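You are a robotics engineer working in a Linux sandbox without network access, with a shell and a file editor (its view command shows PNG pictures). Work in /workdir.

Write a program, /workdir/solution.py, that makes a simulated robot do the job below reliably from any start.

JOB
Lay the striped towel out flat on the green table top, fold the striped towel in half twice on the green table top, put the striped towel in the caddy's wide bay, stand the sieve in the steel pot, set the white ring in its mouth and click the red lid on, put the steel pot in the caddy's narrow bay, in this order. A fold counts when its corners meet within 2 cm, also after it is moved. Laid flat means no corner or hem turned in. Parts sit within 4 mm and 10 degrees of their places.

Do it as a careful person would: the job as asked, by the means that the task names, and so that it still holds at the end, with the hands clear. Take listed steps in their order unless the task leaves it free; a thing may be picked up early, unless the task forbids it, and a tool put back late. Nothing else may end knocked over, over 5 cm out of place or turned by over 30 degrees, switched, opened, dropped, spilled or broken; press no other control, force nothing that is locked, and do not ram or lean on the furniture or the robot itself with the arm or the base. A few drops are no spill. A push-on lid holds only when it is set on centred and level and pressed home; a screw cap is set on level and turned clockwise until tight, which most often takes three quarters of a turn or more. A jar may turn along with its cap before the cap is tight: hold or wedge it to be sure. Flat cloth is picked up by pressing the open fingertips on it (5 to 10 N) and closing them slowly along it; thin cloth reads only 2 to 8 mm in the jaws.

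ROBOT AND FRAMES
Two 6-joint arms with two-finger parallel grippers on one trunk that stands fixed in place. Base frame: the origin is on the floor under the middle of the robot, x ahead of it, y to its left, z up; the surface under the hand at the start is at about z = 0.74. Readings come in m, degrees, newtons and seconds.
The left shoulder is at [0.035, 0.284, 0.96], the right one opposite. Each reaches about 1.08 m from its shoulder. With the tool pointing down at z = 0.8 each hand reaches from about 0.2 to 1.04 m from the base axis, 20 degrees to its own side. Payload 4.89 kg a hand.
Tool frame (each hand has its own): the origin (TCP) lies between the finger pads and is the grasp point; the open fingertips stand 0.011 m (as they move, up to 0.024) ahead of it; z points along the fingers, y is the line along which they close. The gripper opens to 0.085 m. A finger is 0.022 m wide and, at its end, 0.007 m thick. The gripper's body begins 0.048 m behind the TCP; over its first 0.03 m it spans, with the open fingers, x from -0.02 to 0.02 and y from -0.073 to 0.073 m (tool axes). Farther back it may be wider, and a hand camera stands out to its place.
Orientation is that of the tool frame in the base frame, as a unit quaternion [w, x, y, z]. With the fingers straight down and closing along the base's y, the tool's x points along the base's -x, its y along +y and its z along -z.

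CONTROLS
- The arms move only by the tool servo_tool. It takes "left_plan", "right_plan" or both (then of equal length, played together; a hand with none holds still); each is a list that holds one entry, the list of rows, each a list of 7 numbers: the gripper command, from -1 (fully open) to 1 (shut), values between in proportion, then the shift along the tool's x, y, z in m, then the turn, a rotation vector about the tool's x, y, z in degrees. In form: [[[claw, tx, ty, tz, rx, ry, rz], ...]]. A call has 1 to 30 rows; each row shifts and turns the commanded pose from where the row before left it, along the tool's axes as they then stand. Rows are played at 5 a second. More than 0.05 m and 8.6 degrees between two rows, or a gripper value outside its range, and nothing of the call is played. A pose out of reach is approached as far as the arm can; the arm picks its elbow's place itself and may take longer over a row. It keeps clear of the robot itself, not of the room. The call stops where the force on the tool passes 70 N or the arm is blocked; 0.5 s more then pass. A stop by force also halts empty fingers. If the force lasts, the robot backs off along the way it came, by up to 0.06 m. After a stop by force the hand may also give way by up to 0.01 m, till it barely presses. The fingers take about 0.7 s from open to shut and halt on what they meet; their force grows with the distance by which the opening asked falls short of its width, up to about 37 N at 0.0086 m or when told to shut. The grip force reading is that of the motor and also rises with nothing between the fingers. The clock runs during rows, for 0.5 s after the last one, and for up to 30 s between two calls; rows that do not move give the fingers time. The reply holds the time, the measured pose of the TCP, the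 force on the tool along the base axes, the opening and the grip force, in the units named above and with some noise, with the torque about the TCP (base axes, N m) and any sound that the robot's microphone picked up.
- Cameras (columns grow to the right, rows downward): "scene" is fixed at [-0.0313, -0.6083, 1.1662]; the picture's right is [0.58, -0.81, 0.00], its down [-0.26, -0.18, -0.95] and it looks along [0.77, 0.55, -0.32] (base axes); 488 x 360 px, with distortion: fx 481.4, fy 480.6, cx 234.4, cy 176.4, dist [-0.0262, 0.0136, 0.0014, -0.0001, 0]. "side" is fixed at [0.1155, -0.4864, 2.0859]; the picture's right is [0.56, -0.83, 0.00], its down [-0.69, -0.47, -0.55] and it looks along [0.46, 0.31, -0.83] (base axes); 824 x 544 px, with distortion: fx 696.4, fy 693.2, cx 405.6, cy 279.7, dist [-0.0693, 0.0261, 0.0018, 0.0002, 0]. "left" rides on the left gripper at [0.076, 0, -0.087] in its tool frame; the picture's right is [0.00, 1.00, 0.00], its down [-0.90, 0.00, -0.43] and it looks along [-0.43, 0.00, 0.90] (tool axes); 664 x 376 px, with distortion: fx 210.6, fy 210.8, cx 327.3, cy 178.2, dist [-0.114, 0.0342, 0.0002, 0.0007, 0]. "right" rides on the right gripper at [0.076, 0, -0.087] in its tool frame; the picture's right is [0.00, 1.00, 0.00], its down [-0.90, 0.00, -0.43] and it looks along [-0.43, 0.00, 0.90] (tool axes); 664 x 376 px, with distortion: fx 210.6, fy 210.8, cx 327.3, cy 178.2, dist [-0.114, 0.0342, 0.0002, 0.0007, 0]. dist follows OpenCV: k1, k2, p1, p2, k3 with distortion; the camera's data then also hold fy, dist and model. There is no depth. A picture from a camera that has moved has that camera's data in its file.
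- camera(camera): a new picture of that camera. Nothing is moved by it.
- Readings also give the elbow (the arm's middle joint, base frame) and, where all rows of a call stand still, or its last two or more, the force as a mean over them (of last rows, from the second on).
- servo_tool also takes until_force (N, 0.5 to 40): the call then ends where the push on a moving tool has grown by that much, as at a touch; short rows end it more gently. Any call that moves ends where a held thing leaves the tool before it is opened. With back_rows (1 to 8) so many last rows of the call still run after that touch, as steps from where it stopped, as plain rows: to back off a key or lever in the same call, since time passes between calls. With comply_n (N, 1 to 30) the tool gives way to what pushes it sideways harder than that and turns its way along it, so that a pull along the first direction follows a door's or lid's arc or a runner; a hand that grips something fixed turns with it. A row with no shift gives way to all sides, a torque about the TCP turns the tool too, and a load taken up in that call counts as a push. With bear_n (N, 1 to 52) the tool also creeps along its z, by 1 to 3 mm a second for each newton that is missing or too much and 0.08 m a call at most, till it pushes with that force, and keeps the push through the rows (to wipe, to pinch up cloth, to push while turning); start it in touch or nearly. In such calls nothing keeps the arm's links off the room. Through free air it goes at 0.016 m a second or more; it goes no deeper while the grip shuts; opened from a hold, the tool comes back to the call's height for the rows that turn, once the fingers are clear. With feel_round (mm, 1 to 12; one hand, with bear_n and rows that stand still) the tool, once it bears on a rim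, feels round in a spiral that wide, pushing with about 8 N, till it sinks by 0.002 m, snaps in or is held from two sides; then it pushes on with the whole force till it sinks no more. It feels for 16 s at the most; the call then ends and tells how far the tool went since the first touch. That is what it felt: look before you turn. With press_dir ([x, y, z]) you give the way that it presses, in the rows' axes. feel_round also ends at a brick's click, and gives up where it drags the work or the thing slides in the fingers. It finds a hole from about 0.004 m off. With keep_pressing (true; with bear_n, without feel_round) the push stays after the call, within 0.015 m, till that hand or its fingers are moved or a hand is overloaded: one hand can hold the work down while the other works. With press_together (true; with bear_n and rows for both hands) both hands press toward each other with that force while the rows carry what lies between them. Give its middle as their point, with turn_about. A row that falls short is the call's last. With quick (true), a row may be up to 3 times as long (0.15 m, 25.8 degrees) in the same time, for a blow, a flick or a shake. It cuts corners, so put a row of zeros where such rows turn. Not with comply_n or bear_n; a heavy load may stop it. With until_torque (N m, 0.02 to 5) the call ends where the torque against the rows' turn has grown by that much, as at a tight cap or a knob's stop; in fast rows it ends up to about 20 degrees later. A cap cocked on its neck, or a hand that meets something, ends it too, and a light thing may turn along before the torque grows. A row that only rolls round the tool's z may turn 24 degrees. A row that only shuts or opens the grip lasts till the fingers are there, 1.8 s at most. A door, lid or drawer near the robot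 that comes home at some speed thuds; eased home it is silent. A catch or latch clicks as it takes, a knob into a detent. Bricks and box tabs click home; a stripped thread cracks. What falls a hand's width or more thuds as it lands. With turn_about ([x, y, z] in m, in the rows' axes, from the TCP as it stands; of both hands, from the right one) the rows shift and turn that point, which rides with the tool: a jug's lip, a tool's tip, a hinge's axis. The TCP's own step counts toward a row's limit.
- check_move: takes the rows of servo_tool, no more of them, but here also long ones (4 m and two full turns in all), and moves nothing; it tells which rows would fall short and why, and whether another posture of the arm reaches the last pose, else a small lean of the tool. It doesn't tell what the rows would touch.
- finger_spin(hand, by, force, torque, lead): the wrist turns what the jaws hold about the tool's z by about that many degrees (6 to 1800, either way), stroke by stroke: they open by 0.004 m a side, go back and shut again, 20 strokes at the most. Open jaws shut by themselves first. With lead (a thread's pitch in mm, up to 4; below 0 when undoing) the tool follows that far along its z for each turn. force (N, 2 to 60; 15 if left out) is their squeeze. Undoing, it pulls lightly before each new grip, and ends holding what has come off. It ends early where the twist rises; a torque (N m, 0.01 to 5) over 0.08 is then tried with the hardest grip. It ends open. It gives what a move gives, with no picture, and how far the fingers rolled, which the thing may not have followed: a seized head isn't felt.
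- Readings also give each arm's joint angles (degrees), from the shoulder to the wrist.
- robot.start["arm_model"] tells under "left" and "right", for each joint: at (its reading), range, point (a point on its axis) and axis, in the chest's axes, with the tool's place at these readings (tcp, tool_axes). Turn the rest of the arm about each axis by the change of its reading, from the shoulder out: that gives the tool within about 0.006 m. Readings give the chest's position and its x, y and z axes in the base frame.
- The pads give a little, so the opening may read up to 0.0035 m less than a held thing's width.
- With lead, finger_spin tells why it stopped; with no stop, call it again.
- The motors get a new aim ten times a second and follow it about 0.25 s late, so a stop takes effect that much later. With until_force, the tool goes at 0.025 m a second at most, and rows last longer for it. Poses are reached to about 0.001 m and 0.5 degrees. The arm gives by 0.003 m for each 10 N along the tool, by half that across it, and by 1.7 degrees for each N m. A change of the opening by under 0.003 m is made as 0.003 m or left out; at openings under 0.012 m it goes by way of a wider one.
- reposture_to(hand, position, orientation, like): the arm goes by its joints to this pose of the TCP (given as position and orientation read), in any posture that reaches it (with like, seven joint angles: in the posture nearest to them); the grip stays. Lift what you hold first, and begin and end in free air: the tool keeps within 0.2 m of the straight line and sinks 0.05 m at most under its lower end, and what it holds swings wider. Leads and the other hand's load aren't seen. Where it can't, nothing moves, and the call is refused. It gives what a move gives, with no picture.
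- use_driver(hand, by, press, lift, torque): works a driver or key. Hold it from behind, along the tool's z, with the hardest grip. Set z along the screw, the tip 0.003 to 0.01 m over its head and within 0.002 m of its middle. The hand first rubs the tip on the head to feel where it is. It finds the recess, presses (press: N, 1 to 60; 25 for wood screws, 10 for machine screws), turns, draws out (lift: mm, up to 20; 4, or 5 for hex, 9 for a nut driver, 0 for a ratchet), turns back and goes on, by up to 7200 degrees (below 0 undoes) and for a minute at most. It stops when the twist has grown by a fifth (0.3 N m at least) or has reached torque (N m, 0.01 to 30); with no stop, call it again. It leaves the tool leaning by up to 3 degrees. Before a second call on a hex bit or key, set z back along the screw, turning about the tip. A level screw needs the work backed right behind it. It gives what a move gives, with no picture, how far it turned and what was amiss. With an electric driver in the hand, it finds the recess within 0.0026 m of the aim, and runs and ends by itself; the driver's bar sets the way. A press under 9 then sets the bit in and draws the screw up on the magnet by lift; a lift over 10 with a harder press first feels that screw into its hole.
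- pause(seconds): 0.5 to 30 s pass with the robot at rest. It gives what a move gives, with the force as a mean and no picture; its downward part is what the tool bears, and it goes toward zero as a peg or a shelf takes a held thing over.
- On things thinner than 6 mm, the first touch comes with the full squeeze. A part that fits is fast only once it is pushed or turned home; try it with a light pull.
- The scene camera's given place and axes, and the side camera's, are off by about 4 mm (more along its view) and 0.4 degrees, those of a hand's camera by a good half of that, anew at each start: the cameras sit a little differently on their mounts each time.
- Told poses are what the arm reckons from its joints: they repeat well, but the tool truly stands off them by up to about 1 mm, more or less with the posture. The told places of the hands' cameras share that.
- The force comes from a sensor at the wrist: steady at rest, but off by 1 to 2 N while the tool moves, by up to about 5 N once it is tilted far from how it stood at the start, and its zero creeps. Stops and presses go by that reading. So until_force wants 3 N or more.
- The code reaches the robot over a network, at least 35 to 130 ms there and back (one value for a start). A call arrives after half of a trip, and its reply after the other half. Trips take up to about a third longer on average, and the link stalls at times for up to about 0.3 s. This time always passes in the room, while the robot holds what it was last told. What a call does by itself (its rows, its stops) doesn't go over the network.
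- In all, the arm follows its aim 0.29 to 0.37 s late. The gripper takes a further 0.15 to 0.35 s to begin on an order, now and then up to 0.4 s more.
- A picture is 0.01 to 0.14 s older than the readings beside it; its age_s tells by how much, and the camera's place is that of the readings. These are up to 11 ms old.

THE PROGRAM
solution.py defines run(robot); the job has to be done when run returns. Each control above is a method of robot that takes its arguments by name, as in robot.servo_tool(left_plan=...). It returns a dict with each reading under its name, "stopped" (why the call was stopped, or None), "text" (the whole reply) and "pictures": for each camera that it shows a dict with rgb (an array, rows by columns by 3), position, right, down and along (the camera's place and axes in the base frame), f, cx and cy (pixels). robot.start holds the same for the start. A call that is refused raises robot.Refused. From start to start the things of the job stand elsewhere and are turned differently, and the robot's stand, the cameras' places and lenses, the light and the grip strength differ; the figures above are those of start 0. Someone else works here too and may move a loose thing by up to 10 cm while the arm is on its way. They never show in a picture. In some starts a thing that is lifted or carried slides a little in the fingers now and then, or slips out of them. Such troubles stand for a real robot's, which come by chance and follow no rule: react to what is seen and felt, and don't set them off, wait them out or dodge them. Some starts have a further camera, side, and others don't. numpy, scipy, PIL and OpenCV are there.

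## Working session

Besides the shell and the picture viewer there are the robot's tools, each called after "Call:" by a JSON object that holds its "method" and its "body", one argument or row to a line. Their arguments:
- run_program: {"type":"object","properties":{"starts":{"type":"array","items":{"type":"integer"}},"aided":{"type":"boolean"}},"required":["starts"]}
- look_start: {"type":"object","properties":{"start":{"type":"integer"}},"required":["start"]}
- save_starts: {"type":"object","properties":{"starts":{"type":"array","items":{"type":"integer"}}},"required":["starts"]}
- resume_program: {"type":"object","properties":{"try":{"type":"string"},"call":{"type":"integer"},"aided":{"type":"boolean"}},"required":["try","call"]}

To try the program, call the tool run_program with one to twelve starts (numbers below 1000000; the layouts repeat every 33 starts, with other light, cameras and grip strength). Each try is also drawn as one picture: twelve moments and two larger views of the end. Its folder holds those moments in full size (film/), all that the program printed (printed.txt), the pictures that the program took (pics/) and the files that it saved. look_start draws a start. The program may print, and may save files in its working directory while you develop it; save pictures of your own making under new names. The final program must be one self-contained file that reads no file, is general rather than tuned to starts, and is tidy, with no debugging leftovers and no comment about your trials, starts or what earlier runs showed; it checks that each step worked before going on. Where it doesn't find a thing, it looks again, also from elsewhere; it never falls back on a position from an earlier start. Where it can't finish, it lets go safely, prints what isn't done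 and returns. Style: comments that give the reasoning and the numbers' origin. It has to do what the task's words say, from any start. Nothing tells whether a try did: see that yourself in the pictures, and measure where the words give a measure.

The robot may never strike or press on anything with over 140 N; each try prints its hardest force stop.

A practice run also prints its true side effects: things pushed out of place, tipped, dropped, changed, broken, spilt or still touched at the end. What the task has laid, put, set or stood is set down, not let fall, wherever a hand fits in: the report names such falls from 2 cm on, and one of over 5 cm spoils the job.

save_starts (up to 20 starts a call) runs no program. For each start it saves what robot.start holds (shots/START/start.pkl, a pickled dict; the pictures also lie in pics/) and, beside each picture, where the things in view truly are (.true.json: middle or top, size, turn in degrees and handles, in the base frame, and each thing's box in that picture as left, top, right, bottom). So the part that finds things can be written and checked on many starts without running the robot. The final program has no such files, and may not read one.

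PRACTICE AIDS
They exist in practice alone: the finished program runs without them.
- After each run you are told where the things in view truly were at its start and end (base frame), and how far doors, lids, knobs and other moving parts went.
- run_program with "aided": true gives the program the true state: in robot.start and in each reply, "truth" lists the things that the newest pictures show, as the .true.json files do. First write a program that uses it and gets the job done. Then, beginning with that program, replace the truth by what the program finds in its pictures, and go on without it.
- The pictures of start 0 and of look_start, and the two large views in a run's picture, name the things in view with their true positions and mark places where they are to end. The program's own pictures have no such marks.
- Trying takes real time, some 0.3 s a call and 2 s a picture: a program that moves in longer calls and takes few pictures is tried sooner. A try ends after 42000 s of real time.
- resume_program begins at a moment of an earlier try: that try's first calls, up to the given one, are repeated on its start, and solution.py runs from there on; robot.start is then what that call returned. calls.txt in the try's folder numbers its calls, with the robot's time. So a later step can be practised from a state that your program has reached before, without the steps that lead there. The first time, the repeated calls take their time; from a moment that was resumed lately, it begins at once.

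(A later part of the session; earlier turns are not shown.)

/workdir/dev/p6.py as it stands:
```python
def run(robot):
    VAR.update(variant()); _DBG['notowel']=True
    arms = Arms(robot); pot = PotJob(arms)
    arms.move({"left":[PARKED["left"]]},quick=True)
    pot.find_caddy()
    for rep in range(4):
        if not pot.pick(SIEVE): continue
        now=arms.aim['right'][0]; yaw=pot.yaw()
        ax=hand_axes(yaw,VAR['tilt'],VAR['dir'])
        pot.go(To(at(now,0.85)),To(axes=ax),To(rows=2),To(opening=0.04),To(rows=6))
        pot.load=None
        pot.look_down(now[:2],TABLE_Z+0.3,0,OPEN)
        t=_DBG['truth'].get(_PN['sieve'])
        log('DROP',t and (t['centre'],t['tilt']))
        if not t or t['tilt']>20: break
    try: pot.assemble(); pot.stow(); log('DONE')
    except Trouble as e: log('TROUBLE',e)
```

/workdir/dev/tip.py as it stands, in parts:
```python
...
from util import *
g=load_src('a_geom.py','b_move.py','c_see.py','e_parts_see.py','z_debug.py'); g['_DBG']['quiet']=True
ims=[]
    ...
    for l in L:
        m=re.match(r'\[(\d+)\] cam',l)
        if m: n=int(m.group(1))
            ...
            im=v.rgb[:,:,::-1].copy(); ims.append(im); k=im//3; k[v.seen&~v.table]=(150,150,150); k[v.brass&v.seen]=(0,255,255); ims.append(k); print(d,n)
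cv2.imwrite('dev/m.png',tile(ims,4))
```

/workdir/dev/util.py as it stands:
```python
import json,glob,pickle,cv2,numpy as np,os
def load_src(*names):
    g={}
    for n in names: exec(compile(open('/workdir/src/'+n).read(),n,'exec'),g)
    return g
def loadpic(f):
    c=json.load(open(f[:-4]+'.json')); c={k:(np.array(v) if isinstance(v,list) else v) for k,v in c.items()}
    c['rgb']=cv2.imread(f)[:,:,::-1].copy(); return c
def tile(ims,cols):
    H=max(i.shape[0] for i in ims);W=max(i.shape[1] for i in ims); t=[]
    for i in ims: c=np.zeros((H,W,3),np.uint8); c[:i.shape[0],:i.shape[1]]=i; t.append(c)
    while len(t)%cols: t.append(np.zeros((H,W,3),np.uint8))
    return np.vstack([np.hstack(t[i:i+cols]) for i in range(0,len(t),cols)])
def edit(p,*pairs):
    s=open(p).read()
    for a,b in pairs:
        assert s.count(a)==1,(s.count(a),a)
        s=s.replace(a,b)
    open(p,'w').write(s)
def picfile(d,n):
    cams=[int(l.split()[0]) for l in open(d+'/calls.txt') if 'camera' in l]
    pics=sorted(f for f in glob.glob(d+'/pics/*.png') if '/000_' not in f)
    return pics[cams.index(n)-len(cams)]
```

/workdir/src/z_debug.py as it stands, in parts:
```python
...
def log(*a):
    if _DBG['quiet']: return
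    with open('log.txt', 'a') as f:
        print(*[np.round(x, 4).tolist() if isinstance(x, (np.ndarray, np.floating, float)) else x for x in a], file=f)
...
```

Call:
{"method": "run_program", "body": {
  "starts": [1,2,3,6,7,8,12,22,26,31],
  "aided": true
}}

```text
start 1: the program ran to its end; ended at 71 s after 59 calls; force stops 0; side effects: none; picture: runs/044_start1/film.png
truly, at the start (base frame, m): striped towel middle [0.885, 0.292, 0.76], its own corners [[0.782, 0.235, 0.761], [0.839, 0.297, 0.741], [0.993, 0.381, 0.741], [0.931, 0.208, 0.741]], 22% lying open; green table top top [0.875, 0.2, 0.74], turned -90.0 degrees; caddy's wide bay top [0.905, -0.163, 0.745], turned -90.0 degrees; steel pot middle [0.725, -0.175, 0.768], turned 165.0 degrees; brass sieve middle [0.653, -0.161, 0.764], turned 76.0 degrees; splash ring middle [0.721, -0.248, 0.747], turned -175.0 degrees; washer lid middle [0.679, -0.323, 0.75], turned 89.0 degrees; caddy's narrow bay top [0.905, -0.29, 0.745], turned -90.0 degrees; wooden caddy middle [0.905, -0.2, 0.756], turned -90.0 degrees
truly, at the end (base frame, m): striped towel middle [0.885, 0.292, 0.76], its own corners [[0.782, 0.235, 0.761], [0.839, 0.297, 0.741], [0.993, 0.381, 0.741], [0.931, 0.208, 0.741]], 22% lying open; green table top top [0.875, 0.2, 0.74], turned -90.0 degrees; caddy's wide bay top [0.905, -0.163, 0.745], turned -90.0 degrees; steel pot middle [0.728, -0.176, 0.768], turned 159.0 degrees; brass sieve middle [0.75, -0.119, 0.753], turned 103.0 degrees; splash ring middle [0.721, -0.248, 0.747], turned -175.0 degrees; washer lid middle [0.679, -0.323, 0.75], turned 89.0 degrees; caddy's narrow bay top [0.905, -0.29, 0.745], turned -90.0 degrees; folded yellow t-shirt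 middle [0.808, 0.598, 0.77], turned -89.0 degrees; folded yellow t-shirt middle [0.803, 0.602, 0.75], turned -91.0 degrees; wooden caddy middle [0.905, -0.2, 0.756], turned -90.0 degrees
truly, parts that move: door lever turns from 0 (shut) to 40 (open) degrees: -0 at the start, -0 to -0 on the way, -0 at the end

start 2: the program ran to its end; ended at 267 s after 169 calls; force stops 0; side effects: none; picture: runs/044_start2/film.png
truly, at the start (base frame, m): striped towel middle [0.968, 0.261, 0.76], its own corners [[0.838, 0.206, 0.758], [0.927, 0.228, 0.741], [1.053, 0.365, 0.741], [1.004, 0.356, 0.741]], 20% lying open; green table top top [0.875, 0.2, 0.74], turned -90.0 degrees; caddy's wide bay top [0.905, -0.163, 0.745], turned -90.0 degrees; steel pot middle [0.718, -0.111, 0.768], turned -159.0 degrees; brass sieve middle [0.667, -0.247, 0.764], turned 60.0 degrees; splash ring middle [0.624, -0.069, 0.747], turned -14.0 degrees; washer lid middle [0.669, -0.331, 0.75], turned 28.0 degrees; caddy's narrow bay top [0.905, -0.29, 0.745], turned -90.0 degrees; wooden caddy middle [0.905, -0.2, 0.756], turned -90.0 degrees
truly, at the end (base frame, m): striped towel middle [0.968, 0.261, 0.76], its own corners [[0.838, 0.206, 0.758], [0.927, 0.228, 0.741], [1.053, 0.365, 0.741], [1.004, 0.356, 0.741]], 20% lying open; green table top top [0.875, 0.2, 0.74], turned -90.0 degrees; caddy's wide bay top [0.905, -0.163, 0.745], turned -90.0 degrees; steel pot middle [0.903, -0.291, 0.773], turned -155.0 degrees; brass sieve middle [0.903, -0.29, 0.773], turned 27.0 degrees; splash ring middle [0.903, -0.291, 0.802], turned -10.0 degrees; washer lid middle [0.903, -0.291, 0.802], turned 28.0 degrees; caddy's narrow bay top [0.905, -0.29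, 0.745], turned -90.0 degrees; wooden caddy middle [0.905, -0.2, 0.756], turned -90.0 degrees; folded yellow t-shirt middle [0.808, 0.598, 0.77], turned -89.0 degrees; folded yellow t-shirt middle [0.803, 0.602, 0.75], turned -91.0 degrees; door lever middle [0.489, 0.822, 1.021], turned to -0.0 degrees (shut 0.0, open 40.0)
truly, parts that move: door lever turns from 0 (shut) to 40 (open) degrees: -0 at the start, -0 to -0 on the way, -0 at the end

start 3: the program ran to its end; ended at 200 s after 121 calls; force stops 0; side effects: none; picture: runs/044_start3/film.png
truly, at the start (base frame, m): striped towel middle [0.922, 0.25, 0.762], its own corners [[0.818, 0.205, 0.743], [0.882, 0.26, 0.741], [1.029, 0.329, 0.741], [0.976, 0.196, 0.754]], 18% lying open; green table top top [0.875, 0.2, 0.74], turned -90.0 degrees; caddy's wide bay top [0.905, -0.163, 0.745], turned -90.0 degrees; steel pot middle [0.665, -0.089, 0.768], turned -34.0 degrees; brass sieve middle [0.704, -0.196, 0.764], turned 93.0 degrees; splash ring middle [0.638, -0.174, 0.747], turned -165.0 degrees; washer lid middle [0.699, -0.269, 0.75], turned -118.0 degrees; caddy's narrow bay top [0.905, -0.29, 0.745], turned -90.0 degrees; wooden caddy middle [0.905, -0.2, 0.756], turned -90.0 degrees
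truly, at the end (base frame, m): striped towel middle [0.922, 0.25, 0.762], its own corners [[0.818, 0.205, 0.743], [0.882, 0.26, 0.741], [1.029, 0.329, 0.741], [0.976, 0.196, 0.754]], 18% lying open; green table top top [0.875, 0.2, 0.74], turned -90.0 degrees; caddy's wide bay top [0.905, -0.163, 0.745], turned -90.0 degrees; steel pot middle [0.906, -0.289, 0.773], turned -35.0 degrees; brass sieve middle [0.905, -0.288, 0.773], turned -5.0 degrees; splash ring middle [0.906, -0.29, 0.802], turned -167.0 degrees; washer lid middle [0.906, -0.289, 0.802], turned -118.0 degrees; caddy's narrow bay top [0.905, -0.29, 0.745], turned -90.0 degrees; wooden caddy middle [0.905, -0.2, 0.756], turned -90.0 degrees; folded yellow t-shirt middle [0.808, 0.598, 0.77], turned -89.0 degrees; folded yellow t-shirt middle [0.803, 0.602, 0.75], turned -91.0 degrees; door lever middle [0.489, 0.822, 1.021], turned to -0.0 degrees (shut 0.0, open 40.0)
truly, parts that move: door lever turns from 0 (shut) to 40 (open) degrees: -0 at the start, -0 to -0 on the way, -0 at the end

start 6: the program ran to its end; ended at 216 s after 132 calls; force stops 0; side effects: none; picture: runs/044_start6/film.png
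truly, at the start (base frame, m): striped towel middle [0.87, 0.256, 0.76], its own corners [[0.757, 0.228, 0.757], [0.834, 0.257, 0.741], [0.994, 0.332, 0.741], [0.895, 0.164, 0.741]], 23% lying open; green table top top [0.875, 0.2, 0.74], turned -90.0 degrees; caddy's wide bay top [0.905, -0.163, 0.745], turned -90.0 degrees; steel pot middle [0.642, -0.214, 0.768], turned -19.0 degrees; brass sieve middle [0.683, -0.105, 0.764], turned -94.0 degrees; splash ring middle [0.726, -0.221, 0.747], turned 174.0 degrees; washer lid middle [0.67, -0.308, 0.75], turned 173.0 degrees; caddy's narrow bay top [0.905, -0.29, 0.745], turned -90.0 degrees
truly, at the end (base frame, m): striped towel middle [0.87, 0.256, 0.76], its own corners [[0.757, 0.228, 0.757], [0.834, 0.257, 0.741], [0.994, 0.332, 0.741], [0.895, 0.164, 0.741]], 23% lying open; green table top top [0.875, 0.2, 0.74], turned -90.0 degrees; caddy's wide bay top [0.905, -0.163, 0.745], turned -90.0 degrees; steel pot middle [0.642, -0.214, 0.768], turned -19.0 degrees; brass sieve middle [0.684, -0.268, 0.753], turned 60.0 degrees; splash ring middle [0.734, -0.224, 0.747], turned 171.0 degrees; washer lid middle [0.679, -0.303, 0.75], turned 171.0 degrees; caddy's narrow bay top [0.905, -0.29, 0.745], turned -90.0 degrees; wooden caddy middle [0.905, -0.2, 0.756], turned -90.0 degrees; folded yellow t-shirt middle [0.808, 0.598, 0.77], turned -89.0 degrees; folded yellow t-shirt middle [0.803, 0.602, 0.75], turned -91.0 degrees; door lever middle [0.489, 0.822, 1.021], turned to -0.0 degrees (shut 0.0, open 40.0)
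truly, parts that move: door lever turns from 0 (shut) to 40 (open) degrees: -0 at the start, -0 to -0 on the way, -0 at the end

start 7: the program crashed; ended at 52 s after 36 calls; force stops 0; side effects: washer sieve on the floor; picture: runs/044_start7/film.png
truly, at the start (base frame, m): striped towel middle [0.93, 0.218, 0.756], its own corners [[0.816, 0.162, 0.754], [0.882, 0.215, 0.741], [1.046, 0.29, 0.741], [0.957, 0.33, 0.741]], 24% lying open; green table top top [0.875, 0.15, 0.74], turned -90.0 degrees; caddy's wide bay top [0.905, -0.213, 0.745], turned -90.0 degrees; steel pot middle [0.707, -0.172, 0.768], turned 125.0 degrees; brass sieve middle [0.643, -0.319, 0.764], turned 91.0 degrees; splash ring middle [0.643, -0.246, 0.747], turned -3.0 degrees; washer lid middle [0.718, -0.353, 0.75], turned 49.0 degrees; caddy's narrow bay top [0.905, -0.34, 0.745], turned -90.0 degrees; folded yellow t-shirt middle [0.808, 0.548, 0.77], turned -89.0 degrees; folded yellow t-shirt middle [0.803, 0.552, 0.75], turned -91.0 degrees
truly, at the end (base frame, m): striped towel middle [0.93, 0.218, 0.756], its own corners [[0.816, 0.162, 0.754], [0.882, 0.215, 0.741], [1.046, 0.29, 0.741], [0.957, 0.33, 0.741]], 24% lying open; green table top top [0.875, 0.15, 0.74], turned -90.0 degrees; caddy's wide bay top [0.905, -0.213, 0.745], turned -90.0 degrees; steel pot middle [0.707, -0.172, 0.768], turned 125.0 degrees; brass sieve middle [0.832, -0.138, 0.024], turned -175.0 degrees; splash ring middle [0.643, -0.246, 0.747], turned -3.0 degrees; washer lid middle [0.718, -0.353, 0.75], turned 49.0 degrees; caddy's narrow bay top [0.905, -0.34, 0.745], turned -90.0 degrees; folded yellow t-shirt middle [0.808, 0.548, 0.77], turned -89.0 degrees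; folded yellow t-shirt middle [0.803, 0.552, 0.75], turned -91.0 degrees
Traceback (most recent call last):
  File "solution.py", line 1879, in run
    if not pot.pick(SIEVE): continue
           ~~~~~~~~^^^^^^^
  File "solution.py", line 1703, in pick
    xy = self.locate(part)
  File "solution.py", line 1645, in locate
    raise Trouble(f"the {part.name} wasn't found standing on the table")
<run_path>.Trouble: the sieve wasn't found standing on the table

start 8: the program ran to its end; ended at 176 s after 120 calls; force stops 0; side effects: none; picture: runs/044_start8/film.png
truly, at the start (base frame, m): striped towel middle [0.906, 0.265, 0.762], its own corners [[0.793, 0.222, 0.748], [0.867, 0.274, 0.741], [1.016, 0.344, 0.741], [0.959, 0.185, 0.741]], 21% lying open; green table top top [0.875, 0.2, 0.74], turned -90.0 degrees; caddy's wide bay top [0.905, -0.163, 0.745], turned -90.0 degrees; steel pot middle [0.716, -0.07, 0.768], turned 35.0 degrees; brass sieve middle [0.636, -0.21, 0.764], turned 130.0 degrees; splash ring middle [0.728, -0.31, 0.747], turned -75.0 degrees; washer lid middle [0.632, -0.324, 0.75], turned -34.0 degrees; caddy's narrow bay top [0.905, -0.29, 0.745], turned -90.0 degrees
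truly, at the end (base frame, m): striped towel middle [0.906, 0.265, 0.762], its own corners [[0.793, 0.222, 0.748], [0.867, 0.274, 0.741], [1.016, 0.344, 0.741], [0.959, 0.185, 0.741]], 21% lying open; green table top top [0.875, 0.2, 0.74], turned -90.0 degrees; caddy's wide bay top [0.905, -0.163, 0.745], turned -90.0 degrees; steel pot middle [0.904, -0.289, 0.773], turned 35.0 degrees; brass sieve middle [0.905, -0.289, 0.773], turned 129.0 degrees; splash ring middle [0.904, -0.29, 0.802], turned -79.0 degrees; washer lid middle [0.904, -0.289, 0.802], turned -33.0 degrees; caddy's narrow bay top [0.905, -0.29, 0.745], turned -90.0 degrees; wooden caddy middle [0.905, -0.2, 0.756], turned -90.0 degrees; folded yellow t-shirt middle [0.808, 0.598, 0.77], turned -89.0 degrees; folded yellow t-shirt middle [0.803, 0.602, 0.75], turned -91.0 degrees; door lever middle [0.489, 0.822, 1.021], turned to -0.0 degrees (shut 0.0, open 40.0)
truly, parts that move: door lever turns from 0 (shut) to 40 (open) degrees: -0 at the start, -0 to -0 on the way, -0 at the end

start 12: the program ran to its end; ended at 165 s after 115 calls; force stops 0; side effects: none; picture: runs/044_start12/film.png
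truly, at the start (base frame, m): striped towel middle [0.899, 0.276, 0.76], its own corners [[0.785, 0.215, 0.763], [0.846, 0.284, 0.741], [1.017, 0.368, 0.741], [0.942, 0.212, 0.746]], 22% lying open; green table top top [0.875, 0.2, 0.74], turned -90.0 degrees; caddy's wide bay top [0.905, -0.163, 0.745], turned -90.0 degrees; steel pot middle [0.728, -0.068, 0.768], turned -144.0 degrees; brass sieve middle [0.688, -0.161, 0.764], turned 74.0 degrees; splash ring middle [0.673, -0.23, 0.747], turned 97.0 degrees; washer lid middle [0.699, -0.32, 0.75], turned -58.0 degrees; caddy's narrow bay top [0.905, -0.29, 0.745], turned -90.0 degrees
truly, at the end (base frame, m): striped towel middle [0.899, 0.276, 0.76], its own corners [[0.785, 0.215, 0.763], [0.846, 0.284, 0.741], [1.017, 0.368, 0.741], [0.942, 0.212, 0.746]], 22% lying open; green table top top [0.875, 0.2, 0.74], turned -90.0 degrees; caddy's wide bay top [0.905, -0.163, 0.745], turned -90.0 degrees; steel pot middle [0.904, -0.29, 0.773], turned -143.0 degrees; brass sieve middle [0.905, -0.29, 0.773], turned 80.0 degrees; splash ring middle [0.904, -0.29, 0.802], turned 99.0 degrees; washer lid middle [0.904, -0.29, 0.802], turned -58.0 degrees; caddy's narrow bay top [0.905, -0.29, 0.745], turned -90.0 degrees; wooden caddy middle [0.905, -0.2, 0.756], turned -90.0 degrees; folded yellow t-shirt middle [0.808, 0.598, 0.77], turned -89.0 degrees; folded yellow t-shirt middle [0.803, 0.602, 0.75], turned -91.0 degrees; door lever middle [0.489, 0.822, 1.021], turned to -0.0 degrees (shut 0.0, open 40.0)
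truly, parts that move: door lever turns from 0 (shut) to 40 (open) degrees: -0 at the start, -0 to -0 on the way, -0 at the end

start 22: the program ran to its end; ended at 89 s after 76 calls; force stops 0; side effects: none; picture: runs/044_start22/film.png
truly, at the start (base frame, m): striped towel middle [0.962, 0.22, 0.76], its own corners [[0.849, 0.17, 0.755], [0.915, 0.236, 0.741], [1.085, 0.286, 0.741], [0.989, 0.128, 0.741]], 22% lying open; green table top top [0.925, 0.15, 0.74], turned -90.0 degrees; caddy's wide bay top [0.955, -0.213, 0.745], turned -90.0 degrees; steel pot middle [0.704, -0.271, 0.768], turned 83.0 degrees; brass sieve middle [0.769, -0.15, 0.764], turned -84.0 degrees; splash ring middle [0.776, -0.273, 0.747], turned 178.0 degrees; washer lid middle [0.762, -0.373, 0.75], turned 129.0 degrees; caddy's narrow bay top [0.955, -0.34, 0.745], turned -90.0 degrees
truly, at the end (base frame, m): striped towel middle [0.962, 0.22, 0.76], its own corners [[0.849, 0.17, 0.755], [0.915, 0.236, 0.741], [1.085, 0.286, 0.741], [0.989, 0.128, 0.741]], 22% lying open; green table top top [0.925, 0.15, 0.74], turned -90.0 degrees; caddy's wide bay top [0.955, -0.213, 0.745], turned -90.0 degrees; steel pot middle [0.704, -0.271, 0.768], turned 83.0 degrees; brass sieve middle [0.847, 0.03, 0.764], turned -88.0 degrees; splash ring middle [0.776, -0.273, 0.747], turned 178.0 degrees; washer lid middle [0.762, -0.373, 0.75], turned 129.0 degrees; caddy's narrow bay top [0.955, -0.34, 0.745], turned -90.0 degrees; door lever middle [0.539, 0.772, 1.021], turned to -0.0 degrees (shut 0.0, open 40.0); folded yellow t-shirt middle [0.858, 0.548, 0.77], turned -89.0 degrees; wooden caddy middle [0.955, -0.25, 0.756], turned -90.0 degrees;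 folded yellow t-shirt middle [0.853, 0.552, 0.75], turned -91.0 degrees
truly, parts that move: door lever turns from 0 (shut) to 40 (open) degrees: -0 at the start, -0 to -0 on the way, -0 at the end

start 26: the program ran to its end; ended at 42 s after 31 calls; force stops 0; side effects: washer sieve on the floor; picture: runs/044_start26/film.png
truly, at the start (base frame, m): striped towel middle [0.904, 0.303, 0.759], its own corners [[0.792, 0.254, 0.758], [0.854, 0.303, 0.741], [1.026, 0.372, 0.741], [0.915, 0.401, 0.741]], 23% lying open; green table top top [0.875, 0.25, 0.74], turned -90.0 degrees; caddy's wide bay top [0.905, -0.113, 0.745], turned -90.0 degrees; steel pot middle [0.716, -0.06, 0.768], turned 174.0 degrees; brass sieve middle [0.634, -0.037, 0.764], turned -4.0 degrees; splash ring middle [0.708, -0.242, 0.747], turned -137.0 degrees; washer lid middle [0.69, -0.137, 0.75], turned -2.0 degrees; caddy's narrow bay top [0.905, -0.24, 0.745], turned -90.0 degrees; wooden caddy middle [0.905, -0.15, 0.756], turned -90.0 degrees
truly, at the end (base frame, m): striped towel middle [0.904, 0.303, 0.759], its own corners [[0.792, 0.254, 0.758], [0.854, 0.303, 0.741], [1.026, 0.372, 0.741], [0.915, 0.401, 0.741]], 23% lying open; green table top top [0.875, 0.25, 0.74], turned -90.0 degrees; caddy's wide bay top [0.905, -0.113, 0.745], turned -90.0 degrees; steel pot middle [0.716, -0.06, 0.768], turned 174.0 degrees; brass sieve middle [0.458, -0.015, 0.013], turned -166.0 degrees; splash ring middle [0.708, -0.242, 0.747], turned -137.0 degrees; washer lid middle [0.69, -0.137, 0.75], turned -2.0 degrees; caddy's narrow bay top [0.905, -0.24, 0.745], turned -90.0 degrees; wooden caddy middle [0.905, -0.15, 0.756], turned -90.0 degrees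; folded yellow t-shirt middle [0.808, 0.648, 0.77], turned -89.0 degrees; folded yellow t-shirt middle [0.803, 0.652, 0.75], turned -91.0 degrees

start 31: the program ran to its end; ended at 161 s after 123 calls; force stops 0; side effects: none; picture: runs/044_start31/film.png
truly, at the start (base frame, m): striped towel middle [0.927, 0.206, 0.762], its own corners [[0.807, 0.177, 0.755], [0.88, 0.222, 0.741], [1.044, 0.27, 0.743], [0.923, 0.232, 0.795]], 19% lying open; green table top top [0.875, 0.15, 0.74], turned -90.0 degrees; caddy's wide bay top [0.905, -0.213, 0.745], turned -90.0 degrees; steel pot middle [0.663, -0.136, 0.768], turned -6.0 degrees; brass sieve middle [0.65, -0.217, 0.764], turned -103.0 degrees; splash ring middle [0.727, -0.236, 0.747], turned -101.0 degrees; washer lid middle [0.69, -0.319, 0.75], turned -51.0 degrees; caddy's narrow bay top [0.905, -0.34, 0.745], turned -90.0 degrees; folded yellow t-shirt middle [0.808, 0.548, 0.77], turned -89.0 degrees; folded yellow t-shirt middle [0.803, 0.552, 0.75], turned -91.0 degrees
truly, at the end (base frame, m): striped towel middle [0.927, 0.206, 0.762], its own corners [[0.807, 0.177, 0.755], [0.88, 0.222, 0.741], [1.044, 0.27, 0.743], [0.923, 0.232, 0.795]], 19% lying open; green table top top [0.875, 0.15, 0.74], turned -90.0 degrees; caddy's wide bay top [0.905, -0.213, 0.745], turned -90.0 degrees; steel pot middle [0.668, -0.139, 0.768], turned -8.0 degrees; brass sieve middle [0.706, -0.148, 0.753], turned 154.0 degrees; splash ring middle [0.728, -0.236, 0.747], turned -102.0 degrees; washer lid middle [0.692, -0.324, 0.75], turned -52.0 degrees; caddy's narrow bay top [0.905, -0.34, 0.745], turned -90.0 degrees; wooden caddy middle [0.905, -0.25, 0.756], turned -90.0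 degrees; folded yellow t-shirt middle [0.808, 0.548, 0.77], turned -89.0 degrees; folded yellow t-shirt middle [0.803, 0.552, 0.75], turned -91.0 degrees; door lever middle [0.489, 0.772, 1.021], turned to -0.0 degrees (shut 0.0, open 40.0)
truly, parts that move: door lever turns from 0 (shut) to 40 (open) degrees: -0 at the start, -0 to -0 on the way, -0 at the end
```

```bash
cd /workdir; for d in runs/044_*; do echo "== $d: $(grep -E '^(DROP|fallen|DONE|TROUBLE)' $d/log.txt | cut -c1-62 | head -14 | tr '\n' ';')"; done | cut -c1-800; sed -n '/^DROP/,$p' runs/044_start6/log.txt | grep -v '^caddy\|^centre\|PART' | sed -n 8,42p | cut -c1-170
```

```text
== runs/044_start1: DROP ([0.678, -0.149, 0.764], 0);DROP ([0.75, -0.119, 0.753], 108);fallen? [0.7414, -0.1202] 1021 0.0342;fallen? [0.7415, -0.1202] 1023 0.0342;fallen? [0.7416, -0.1192] 995 0.0339;fallen? [0.7421, -0.1171] 870 0.0316;TROUBLE the sieve wasn't found standing on the table;
== runs/044_start12: DROP ([0.715, -0.133, 0.764], 0);DROP ([0.741, -0.109, 0.764], 0);DONE;
== runs/044_start2: DROP ([0.72, -0.254, 0.764], 0);DROP ([0.722, -0.159, 0.753], 108);fallen? [0.7212, -0.1689] 1001 0.035;fallen? [0.7205, -0.1658] 837 0.0351;fallen? [0.721, -0.1686] 807 0.0332;fallen? [0.7206, -0.1649] 848 0.0363;fallen? [0.7211, -0.1692] 807 0.034;fallen? [0.7209, -0.1649] 858 0.0366;fallen? [0.721, -0.1686] 815 0.0337;fallen? [0.7206, -0.1659] 843 0.0348;DONE;
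== runs/044_start22: DROP ([0.789, -0.106, 0.764], 0);DROP ([0.808, -0.063, 0.764], 0);DROP ([0.824, -0.014, 0.764], 0);DROP ([0.847, 0.03, 0.764], 0);TROUBLE the sieve wasn't found standing on the table;
== runs/044_start26: DROP ([0.458, -0.015, 0.013], 108);TROUBLE the sieve wasn't found standing on the table;
== runs/044_start3: DROP ([0.725, -0.203, 0.764], 0);DROP ([0.748, -0.217, 0.764], 0);DROP ([0.742, -0.208, 0.764], 0);DROP ([0.722, -0.197, 0.764], 0);DONE;
== runs/044_start31: DROP ([0.661, -0.253, 0.764], 0);DROP ([0.663, -0.269, 0.764], 0);DROP ([0.694, -0.14, 0.753], 108);fallen? [0.6948, -0.132] 1021 0.0345;fallen? [0.698, -0.1331] 792 0.0327;fallen? [0.6972, -0.1351] 857 0.0327;fallen? [0.6997, -0.1337] 869 0.0329;fallen? [0.6969, -0.1347] 862 0.0326;fallen? [0.6999, -0.1337] 853 0.0329;fallen? [0.6972, -0.1349] 868 0.0326;fallen? [0.6999, -0.134] 857 0.0329;fallen? [0.6968, -0.1353] 888 0.0322;fallen? [0.6995, -0.1338] 863 0.0328;fallen? [0.7106, -0.1426] 788 0.0336;
== runs/044_start6: DROP ([0.682, -0.154, 0.764], 0);DROP ([0.695, -0.159, 0.764], 0);DROP ([0.674, -0.284, 0.753], 108);fallen? [0.6654, -0.2834] 1007 0.0344;fallen? [0.6668, -0.2812] 739 0.0339;fallen? [0.6747, -0.2703] 761 0.0336;fallen? [0.6735, -0.2708] 771 0.0337;fallen? [0.6735, -0.2717] 755 0.034;fallen? [0.6722, -0.272] 758 0.0341;fallen? [0.6739, -0.2711] 755 0.0344;fallen? [0.6724, -0.2715] 753 0.0345;fallen? [0.6742, -0.2706] 752 0.0341;fallen? [0.6733, -0.2714] 760 0.034;fallen? [0.6749, -0.2704] 759 0.0338;
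== runs/044_start7: DROP ([0.617, -0.362, 0.764], 0);DROP ([0.832, -0.138, 0.024], 0);
== runs/044_start8: DROP ([0.721, -0.23, 0.764], 0);DROP ([0.735, -0.247, 0.764], 0);DROP ([0.742, -0.275, 0.764], 0);DONE;
[20] t=28.3 +1.9 3 rows  | r [0.6819, -0.1554, 0.8058] e=[-0.3, 0.0, -0.2] F=[0.5, -0.6, 0.6] w=0.0115
[21] t=29.7 +1.4 15 rows  | r [0.6817, -0.1555, 0.8503] e=[-0.5, -0.1, 0.3] F=[-0.1, -0.8, 0.4] w=0.0 !! stopped in row 5 (right hand): the held thing left the tool; the 
[22] t=31.4 +1.7 5 rows {'quick': True} | r [0.7581, -0.1554, 0.9531] e=[-0.1, 0.0, 0.1] F=[1.4, -1.7, -0.1] w=0.0851
[23] cam right
DROP ([0.695, -0.159, 0.764], 0)
[24] t=32.8 +1.4 3 rows {'quick': True} | r [0.7575, -0.1555, 0.8387] e=[-0.7, -0.1, -0.3] F=[0.3, -1.0, 1.0] w=0.0851
[25] cam right
[26] t=34.1 +1.3 2 rows {'quick': True} | r [0.7712, -0.1602, 0.839] e=[-0.7, -0.1, 0.0] F=[0.9, 0.5, 1.0] w=0.0851
[27] cam right
[28] t=37.2 +3.1 9 rows  | r [0.6947, -0.1607, 0.8195] e=[-0.7, -0.1, -0.5] F=[0.3, -0.8, 1.1] w=0.0281
[29] t=38.1 +0.9 1 rows  | r [0.6957, -0.161, 0.8209] e=[-0.2, -0.5, 0.5] F=[1.4, -0.2, 0.4] w=0.0281
[30] t=39.4 +1.3 1 rows {'until_force': 4} | r [0.6957, -0.1608, 0.8056] e=[-0.2, -0.3, 0.1] F=[0.4, -0.8, 1.8] w=0.0281
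[31] t=41.3 +1.9 3 rows  | r [0.6956, -0.1608, 0.8055] e=[-0.3, -0.3, 0.0] F=[0.5, -0.5, 1.8] w=0.0115
[32] t=45.6 +4.3 15 rows  | r [0.6955, -0.1601, 0.8503] e=[-0.4, 0.4, 0.3] F=[-0.0, -1.2, -0.1] w=0.0403
[33] t=47.5 +1.9 6 rows {'quick': True} | r [0.7719, -0.16, 0.953] e=[0.0, 0.5, -0.0] F=[0.2, -0.1, 0.8] w=0.0851
[34] cam right
DROP ([0.674, -0.284, 0.753], 108)
[35] t=48.9 +1.4 3 rows {'quick': True} | r [0.8788, -0.2034, 1.0325] e=[-0.2, -0.4, -0.5] F=[-0.2, -1.1, 0.7] w=0.0851
[36] cam right
[37] t=50.1 +1.2 2 rows {'quick': True} | r [0.8789, -0.2, 1.0629] e=[-0.1, -0.0, -0.1] F=[1.5, -0.9, 0.4] w=0.0851
[38] cam right
[39] t=52.2 +2.1 6 rows {'quick': True} | r [0.6416, -0.2924, 0.889] e=[-0.2, 0.1, 0.0] F=[0.8, -0.7, -0.3] w=0.0851
[40] cam right
[41] t=55.3 +3.1 11 rows {'quick': True} | r [0.6417, -0.1386, 0.8888] e=[0.1, -0.3, -0.2] F=[-0.1, -1.5, 0.3] w=0.0851
[42] cam right
bias [0.0004, -0.001]
[43] t=56.9 +1.6 3 rows {'quick': True} | r [0.6949, -0.0841, 0.8385] e=[-0.5, 0.5, -0.5] F=[0.1, -1.6, 1.1] w=0.0851
[44] cam right
[45] t=59.5 +2.6 8 rows {'quick': True} | r [0.7558, -0.2197, 0.9729] e=[-0.2, 0.3, -0.1] F=[1.2, -0.7, 0.2] w=0.0851
[46] cam right
fallen? [0.6654, -0.2834] 1007 0.0344
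[47] t=61.0 +1.5 3 rows {'quick': True} | r [0.7646, -0.2926, 0.8328] e=[-0.2, -0.1, -0.2] F=[0.9, -1.5, 1.3] w=0.0851
[48] cam right
fallen? [0.6668, -0.2812] 739 0.0339
[49] t=66.5 +5.5 23 rows  | r [0.689, -0.2911, 0.8264] e=[-0.1, 0.2, 0.4] F=[-0.4, -0.5, 1.1] w=0.0259
```

```bash
cd /workdir && for s in 6 2 31 1; do echo == $s; awk '/^fallen/{f=1} f' runs/044_start$s/log.txt | grep -v '^caddy\|^centre\|PART\|cam right\|quick' | head -$([ $s = 2 ] && echo 28 || echo 12) | sed -E 's/e=\[[^]]*\] //; s/stopped in row//' | cut -c1-135; done; python3 - <<'E'
import sys,re; sys.path.insert(0,'dev')
from util import *
g=load_src('a_geom.py','b_move.py','c_see.py','e_parts_see.py','z_debug.py'); g['_DBG']['quiet']=True
ims=[]
for s in (6,2,31,1):
    d=f'runs/044_start{s}'; k=0
    for l in open(d+'/log.txt').read().split('\n'):
        m=re.match(r'\[(\d+)\] cam',l)
        if m: n=int(m.group(1))
        if l.startswith('fallen?') and k<4:
            k+=1; p=loadpic(picfile(d,n)); f=g['fallen_sieve'](p); c=np.array(json.loads(l[8:l.index(']')+1]))
            v=g['Map'](p,0.748,g['around'](c,0.08),0.0007); im=v.rgb[:,:,::-1].copy()
            if f: q=((f[0]-v.origin)/v.cell).astype(int); cv2.circle(im,(int(q[1]),int(q[0])),3,(0,0,255),-1)
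            ims.append(im)
cv2.imwrite('dev/m.png',tile(ims,4))
E
```

```text
== 6
fallen? [0.6654, -0.2834] 1007 0.0344
fallen? [0.6668, -0.2812] 739 0.0339
[49] t=66.5 +5.5 23 rows  | r [0.689, -0.2911, 0.8264] F=[-0.4, -0.5, 1.1] w=0.0259
[50] t=69.2 +2.7 2 rows {'until_force': 4} | r [0.6892, -0.2911, 0.7843] F=[1.0, -0.6, 2.6] w=0.0259 !!  2 (right hand): the force on t
[51] t=70.5 +1.3 1 rows  | r [0.6892, -0.2911, 0.7847] F=[0.9, -1.3, 2.5] w=0.0167
[52] t=71.8 +1.3 3 rows  | r [0.6884, -0.2912, 0.8496] F=[0.6, -1.0, 0.0] w=0.0167
fallen? [0.6747, -0.2703] 761 0.0336
fallen? [0.6735, -0.2708] 771 0.0337
[57] t=80.7 +5.0 21 rows  | r [0.6918, -0.2856, 0.8254] F=[0.4, -0.6, 1.3] w=0.0259
[58] t=83.4 +2.7 2 rows {'until_force': 4} | r [0.693, -0.2853, 0.7845] F=[1.2, -0.6, 2.4] w=0.0259 !!  2 (right hand): the force on th
[59] t=84.5 +1.1 1 rows  | r [0.6928, -0.2853, 0.7853] F=[0.2, -0.9, 2.4] w=0.0173
[60] t=85.8 +1.3 3 rows  | r [0.6921, -0.2861, 0.8501] F=[0.6, 0.3, -0.2] w=0.0167
== 2
fallen? [0.7212, -0.1689] 1001 0.035
fallen? [0.7205, -0.1658] 837 0.0351
[45] t=64.0 +3.9 15 rows  | r [0.7208, -0.1402, 0.8263] F=[-0.2, -0.1, 0.3] w=0.0255
[46] t=65.3 +1.3 2 rows {'until_force': 4} | r [0.7211, -0.1403, 0.8199] F=[-0.1, -0.1, 1.9] w=0.026 !!  1 (right hand): the force on t
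[47] t=66.6 +1.3 1 rows  | r [0.7209, -0.1402, 0.8203] F=[-0.3, -0.0, 1.1] w=0.0168
[48] t=67.9 +1.3 3 rows  | r [0.7211, -0.1394, 0.8502] F=[-0.1, 0.1, -0.5] w=0.0168
fallen? [0.721, -0.1686] 807 0.0332
fallen? [0.7206, -0.1649] 848 0.0363
[53] t=77.0 +3.9 15 rows  | r [0.7212, -0.1374, 0.8255] F=[-0.3, -0.1, 0.1] w=0.0267
[54] t=78.3 +1.3 2 rows {'until_force': 4} | r [0.7214, -0.1373, 0.8199] F=[-0.1, 0.1, 1.2] w=0.0267 !!  1 (right hand): the force on t
[55] t=79.6 +1.3 1 rows  | r [0.7213, -0.1373, 0.8204] F=[-0.1, 0.1, 0.9] w=0.0168
[56] t=81.0 +1.4 3 rows  | r [0.7215, -0.1372, 0.8502] F=[-0.1, 0.0, -0.6] w=0.0168
fallen? [0.7211, -0.1692] 807 0.034
fallen? [0.7209, -0.1649] 858 0.0366
[61] t=90.0 +3.9 15 rows  | r [0.7211, -0.1367, 0.8257] F=[0.2, -0.2, 0.1] w=0.0255
[62] t=91.3 +1.3 2 rows {'until_force': 4} | r [0.7214, -0.1371, 0.82] F=[0.0, 0.2, 1.6] w=0.0255 !!  1 (right hand): the force on the 
[63] t=92.6 +1.3 1 rows  | r [0.7212, -0.137, 0.8203] F=[0.0, 0.2, 1.0] w=0.0168
[64] t=94.0 +1.4 3 rows  | r [0.7213, -0.1373, 0.8505] F=[0.1, -0.4, -0.5] w=0.0168
fallen? [0.721, -0.1686] 815 0.0337
fallen? [0.7206, -0.1659] 843 0.0348
[69] t=103.0 +3.9 15 rows  | r [0.7209, -0.1405, 0.8254] F=[-0.1, -0.3, 0.0] w=0.0255
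[70] t=106.1 +3.1 2 rows {'until_force': 4} | r [0.721, -0.1405, 0.7664] F=[-0.1, -0.1, 0.3] w=0.0255
[71] t=108.0 +1.9 3 rows  | r [0.7209, -0.1406, 0.7664] F=[-0.0, -0.1, 0.2] w=0.0115
[72] t=112.7 +4.7 20 rows  | r [0.7423, 0.1179, 0.8096] F=[-3.3, -3.2, -2.9] w=0.0115
[73] t=114.5 +1.8 1 rows {'until_force': 4} | r [0.7421, 0.1179, 0.7917] F=[-2.9, -3.1, -3.0] w=0.0115 !!  1 (right hand): the force on
[74] t=117.6 +3.1 9 rows  | r [0.7422, 0.1177, 0.8722] F=[-2.7, -3.2, -3.4] w=0.0405
[79] t=124.5 +2.4 5 rows  | r [0.7432, 0.1036, 0.8197] F=[0.1, 0.1, 0.2] w=0.0285
[80] t=125.4 +0.9 1 rows  | r [0.7423, 0.104, 0.8208] F=[0.1, -0.2, 0.2] w=0.0285
== 31
fallen? [0.6948, -0.132] 1021 0.0345
fallen? [0.698, -0.1331] 792 0.0327
[48] t=66.7 +3.1 11 rows  | r [0.6885, -0.1549, 0.8273] F=[0.2, -0.3, 0.7] w=0.0261
[49] t=67.9 +1.2 2 rows {'until_force': 4} | r [0.689, -0.1547, 0.8199] F=[0.0, 0.0, 1.5] w=0.0261 !!  1 (right hand): the force on the
[50] t=69.2 +1.3 1 rows  | r [0.6884, -0.1548, 0.8206] F=[-0.2, -0.2, 1.9] w=0.0168
[51] t=70.5 +1.3 3 rows  | r [0.6884, -0.1546, 0.8509] F=[0.4, 0.0, -0.1] w=0.0168
fallen? [0.6972, -0.1351] 857 0.0327
fallen? [0.6997, -0.1337] 869 0.0329
[56] t=77.0 +3.1 11 rows  | r [0.6895, -0.1553, 0.8263] F=[-0.1, -0.1, 0.3] w=0.0249
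[57] t=78.2 +1.2 2 rows {'until_force': 4} | r [0.6901, -0.1554, 0.8198] F=[-0.4, 0.2, 1.5] w=0.0249 !!  1 (right hand): the force on t
[58] t=79.5 +1.3 1 rows  | r [0.6899, -0.1554, 0.8203] F=[-0.5, 0.1, 1.5] w=0.0171
[59] t=80.8 +1.3 3 rows  | r [0.6897, -0.1553, 0.8507] F=[0.3, 0.2, 0.2] w=0.0168
== 1
fallen? [0.7414, -0.1202] 1021 0.0342
fallen? [0.7415, -0.1202] 1023 0.0342
fallen? [0.7416, -0.1192] 995 0.0339
fallen? [0.7421, -0.1171] 870 0.0316
TROUBLE the sieve wasn't found standing on the table
```

View /workdir/dev/m.png

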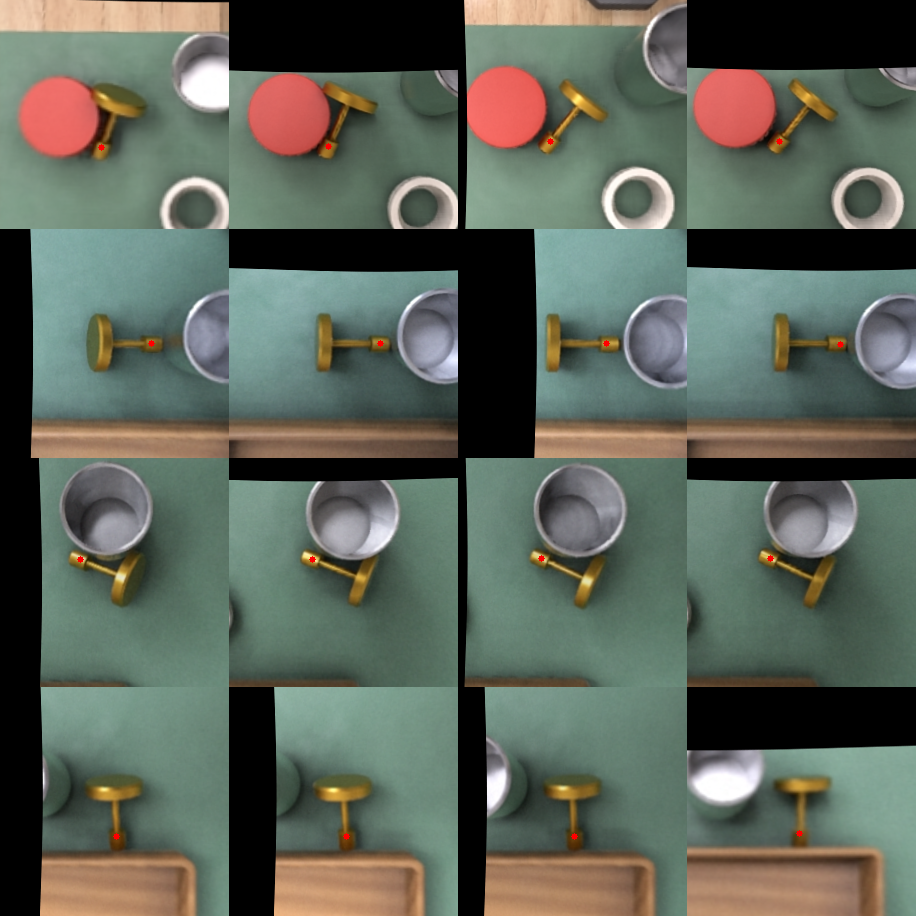

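```bash
cd /workdir && tail -32 runs/044_start22/log.txt | grep -v '^caddy\|PART' | cut -c1-110; python3 - <<'E'
import sys,re; sys.path.insert(0,'dev')
from util import *
g=load_src('a_geom.py','b_move.py','c_see.py','e_parts_see.py','z_debug.py'); g['_DBG']['quiet']=True
d='runs/044_start22'; ims=[]
for f in sorted(glob.glob(d+'/pics/*right.png'))[-6:]:
    p=loadpic(f); ims.append(cv2.resize(p['rgb'][:,:,::-1],None,fx=.7,fy=.7)); print(p['position'],g['spot'](p,g['SIEVE']))
cv2.imwrite('dev/m.png',tile(ims,3))
E
```

```text
centre pot [0.7021, -0.2694] 0.0243 0.9778 0.0001
[51] t=73.0 +3.1 11 rows {'quick': True} | r [0.7016, -0.1935, 0.8887] e=[-0.5, -0.1, -0.3] F=[0.5, -0.4, 0.5]
[52] cam right
centre pot [0.7042, -0.274] 0.0244 1.0 0.0001
bias [0.0023, -0.0011]
[53] t=75.0 +2.0 5 rows {'quick': True} | r [0.8202, 0.0608, 0.8388] e=[-0.8, 0.4, -0.2] F=[0.3, -0.1, -0.2] w
[54] cam right
[55] t=76.4 +1.4 2 rows {'quick': True} | r [0.8458, 0.1031, 0.8388] e=[-1.0, -0.7, -0.2] F=[0.8, -0.7, 0.3] w
[56] cam right
[57] t=77.6 +1.2 2 rows {'quick': True} | r [0.8459, 0.1031, 0.839] e=[-1.0, -0.6, 0.0] F=[0.6, -0.4, 0.4] w=0
[58] cam right
[59] t=78.9 +1.3 2 rows {'quick': True} | r [0.8466, 0.1036, 0.8392] e=[-0.4, -0.1, 0.2] F=[0.8, -0.1, 0.2] w=
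[60] cam right
[61] t=80.1 +1.2 2 rows {'quick': True} | r [0.8458, 0.1029, 0.8395] e=[-0.4, -0.1, 0.5] F=[1.1, -0.2, 0.1] w=
[62] cam right
[63] t=81.3 +1.2 2 rows {'quick': True} | r [0.8467, 0.1038, 0.8391] e=[-0.4, 0.1, 0.1] F=[0.5, 0.0, 0.4] w=0.
[64] cam right
[65] t=82.5 +1.2 2 rows {'quick': True} | r [0.8457, 0.1028, 0.8391] e=[-0.5, -0.1, 0.1] F=[0.3, -0.1, 0.1] w=
[66] cam right
[67] t=83.8 +1.3 2 rows {'quick': True} | r [0.8465, 0.1037, 0.8391] e=[-0.6, -0.1, 0.1] F=[0.8, -0.1, 0.1] w=
[68] cam right
[69] t=85.0 +1.2 2 rows {'quick': True} | r [0.8457, 0.1029, 0.8391] e=[-0.6, -0.0, 0.1] F=[1.0, 0.1, 0.0] w=0
[70] cam right
[71] t=86.2 +1.2 2 rows {'quick': True} | r [0.8466, 0.1038, 0.8388] e=[-0.4, 0.2, -0.2] F=[1.2, 0.2, 0.3] w=0
[72] cam right
[73] t=87.4 +1.2 2 rows {'quick': True} | r [0.8455, 0.103, 0.839] e=[-0.8, -0.1, 0.0] F=[0.8, 0.0, 0.2] w=0.0
[74] cam right
[75] t=88.7 +1.3 2 rows {'quick': True} | r [0.8465, 0.1039, 0.8388] e=[-0.5, 0.3, -0.2] F=[0.7, 0.1, 0.8] w=0
[76] cam right
TROUBLE the sieve wasn't found standing on the table
[0.8336 0.0188 0.9166] [0.8471 0.0278]
[0.8343 0.0194 0.9165] [0.8463 0.0269]
[0.8335 0.0186 0.9169] [0.847  0.0276]
[0.8343 0.0196 0.9166] [0.8463 0.0271]
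[0.8335 0.0186 0.9167] [0.847  0.0276]
[0.8341 0.0194 0.9168] [0.8461 0.0269]
```

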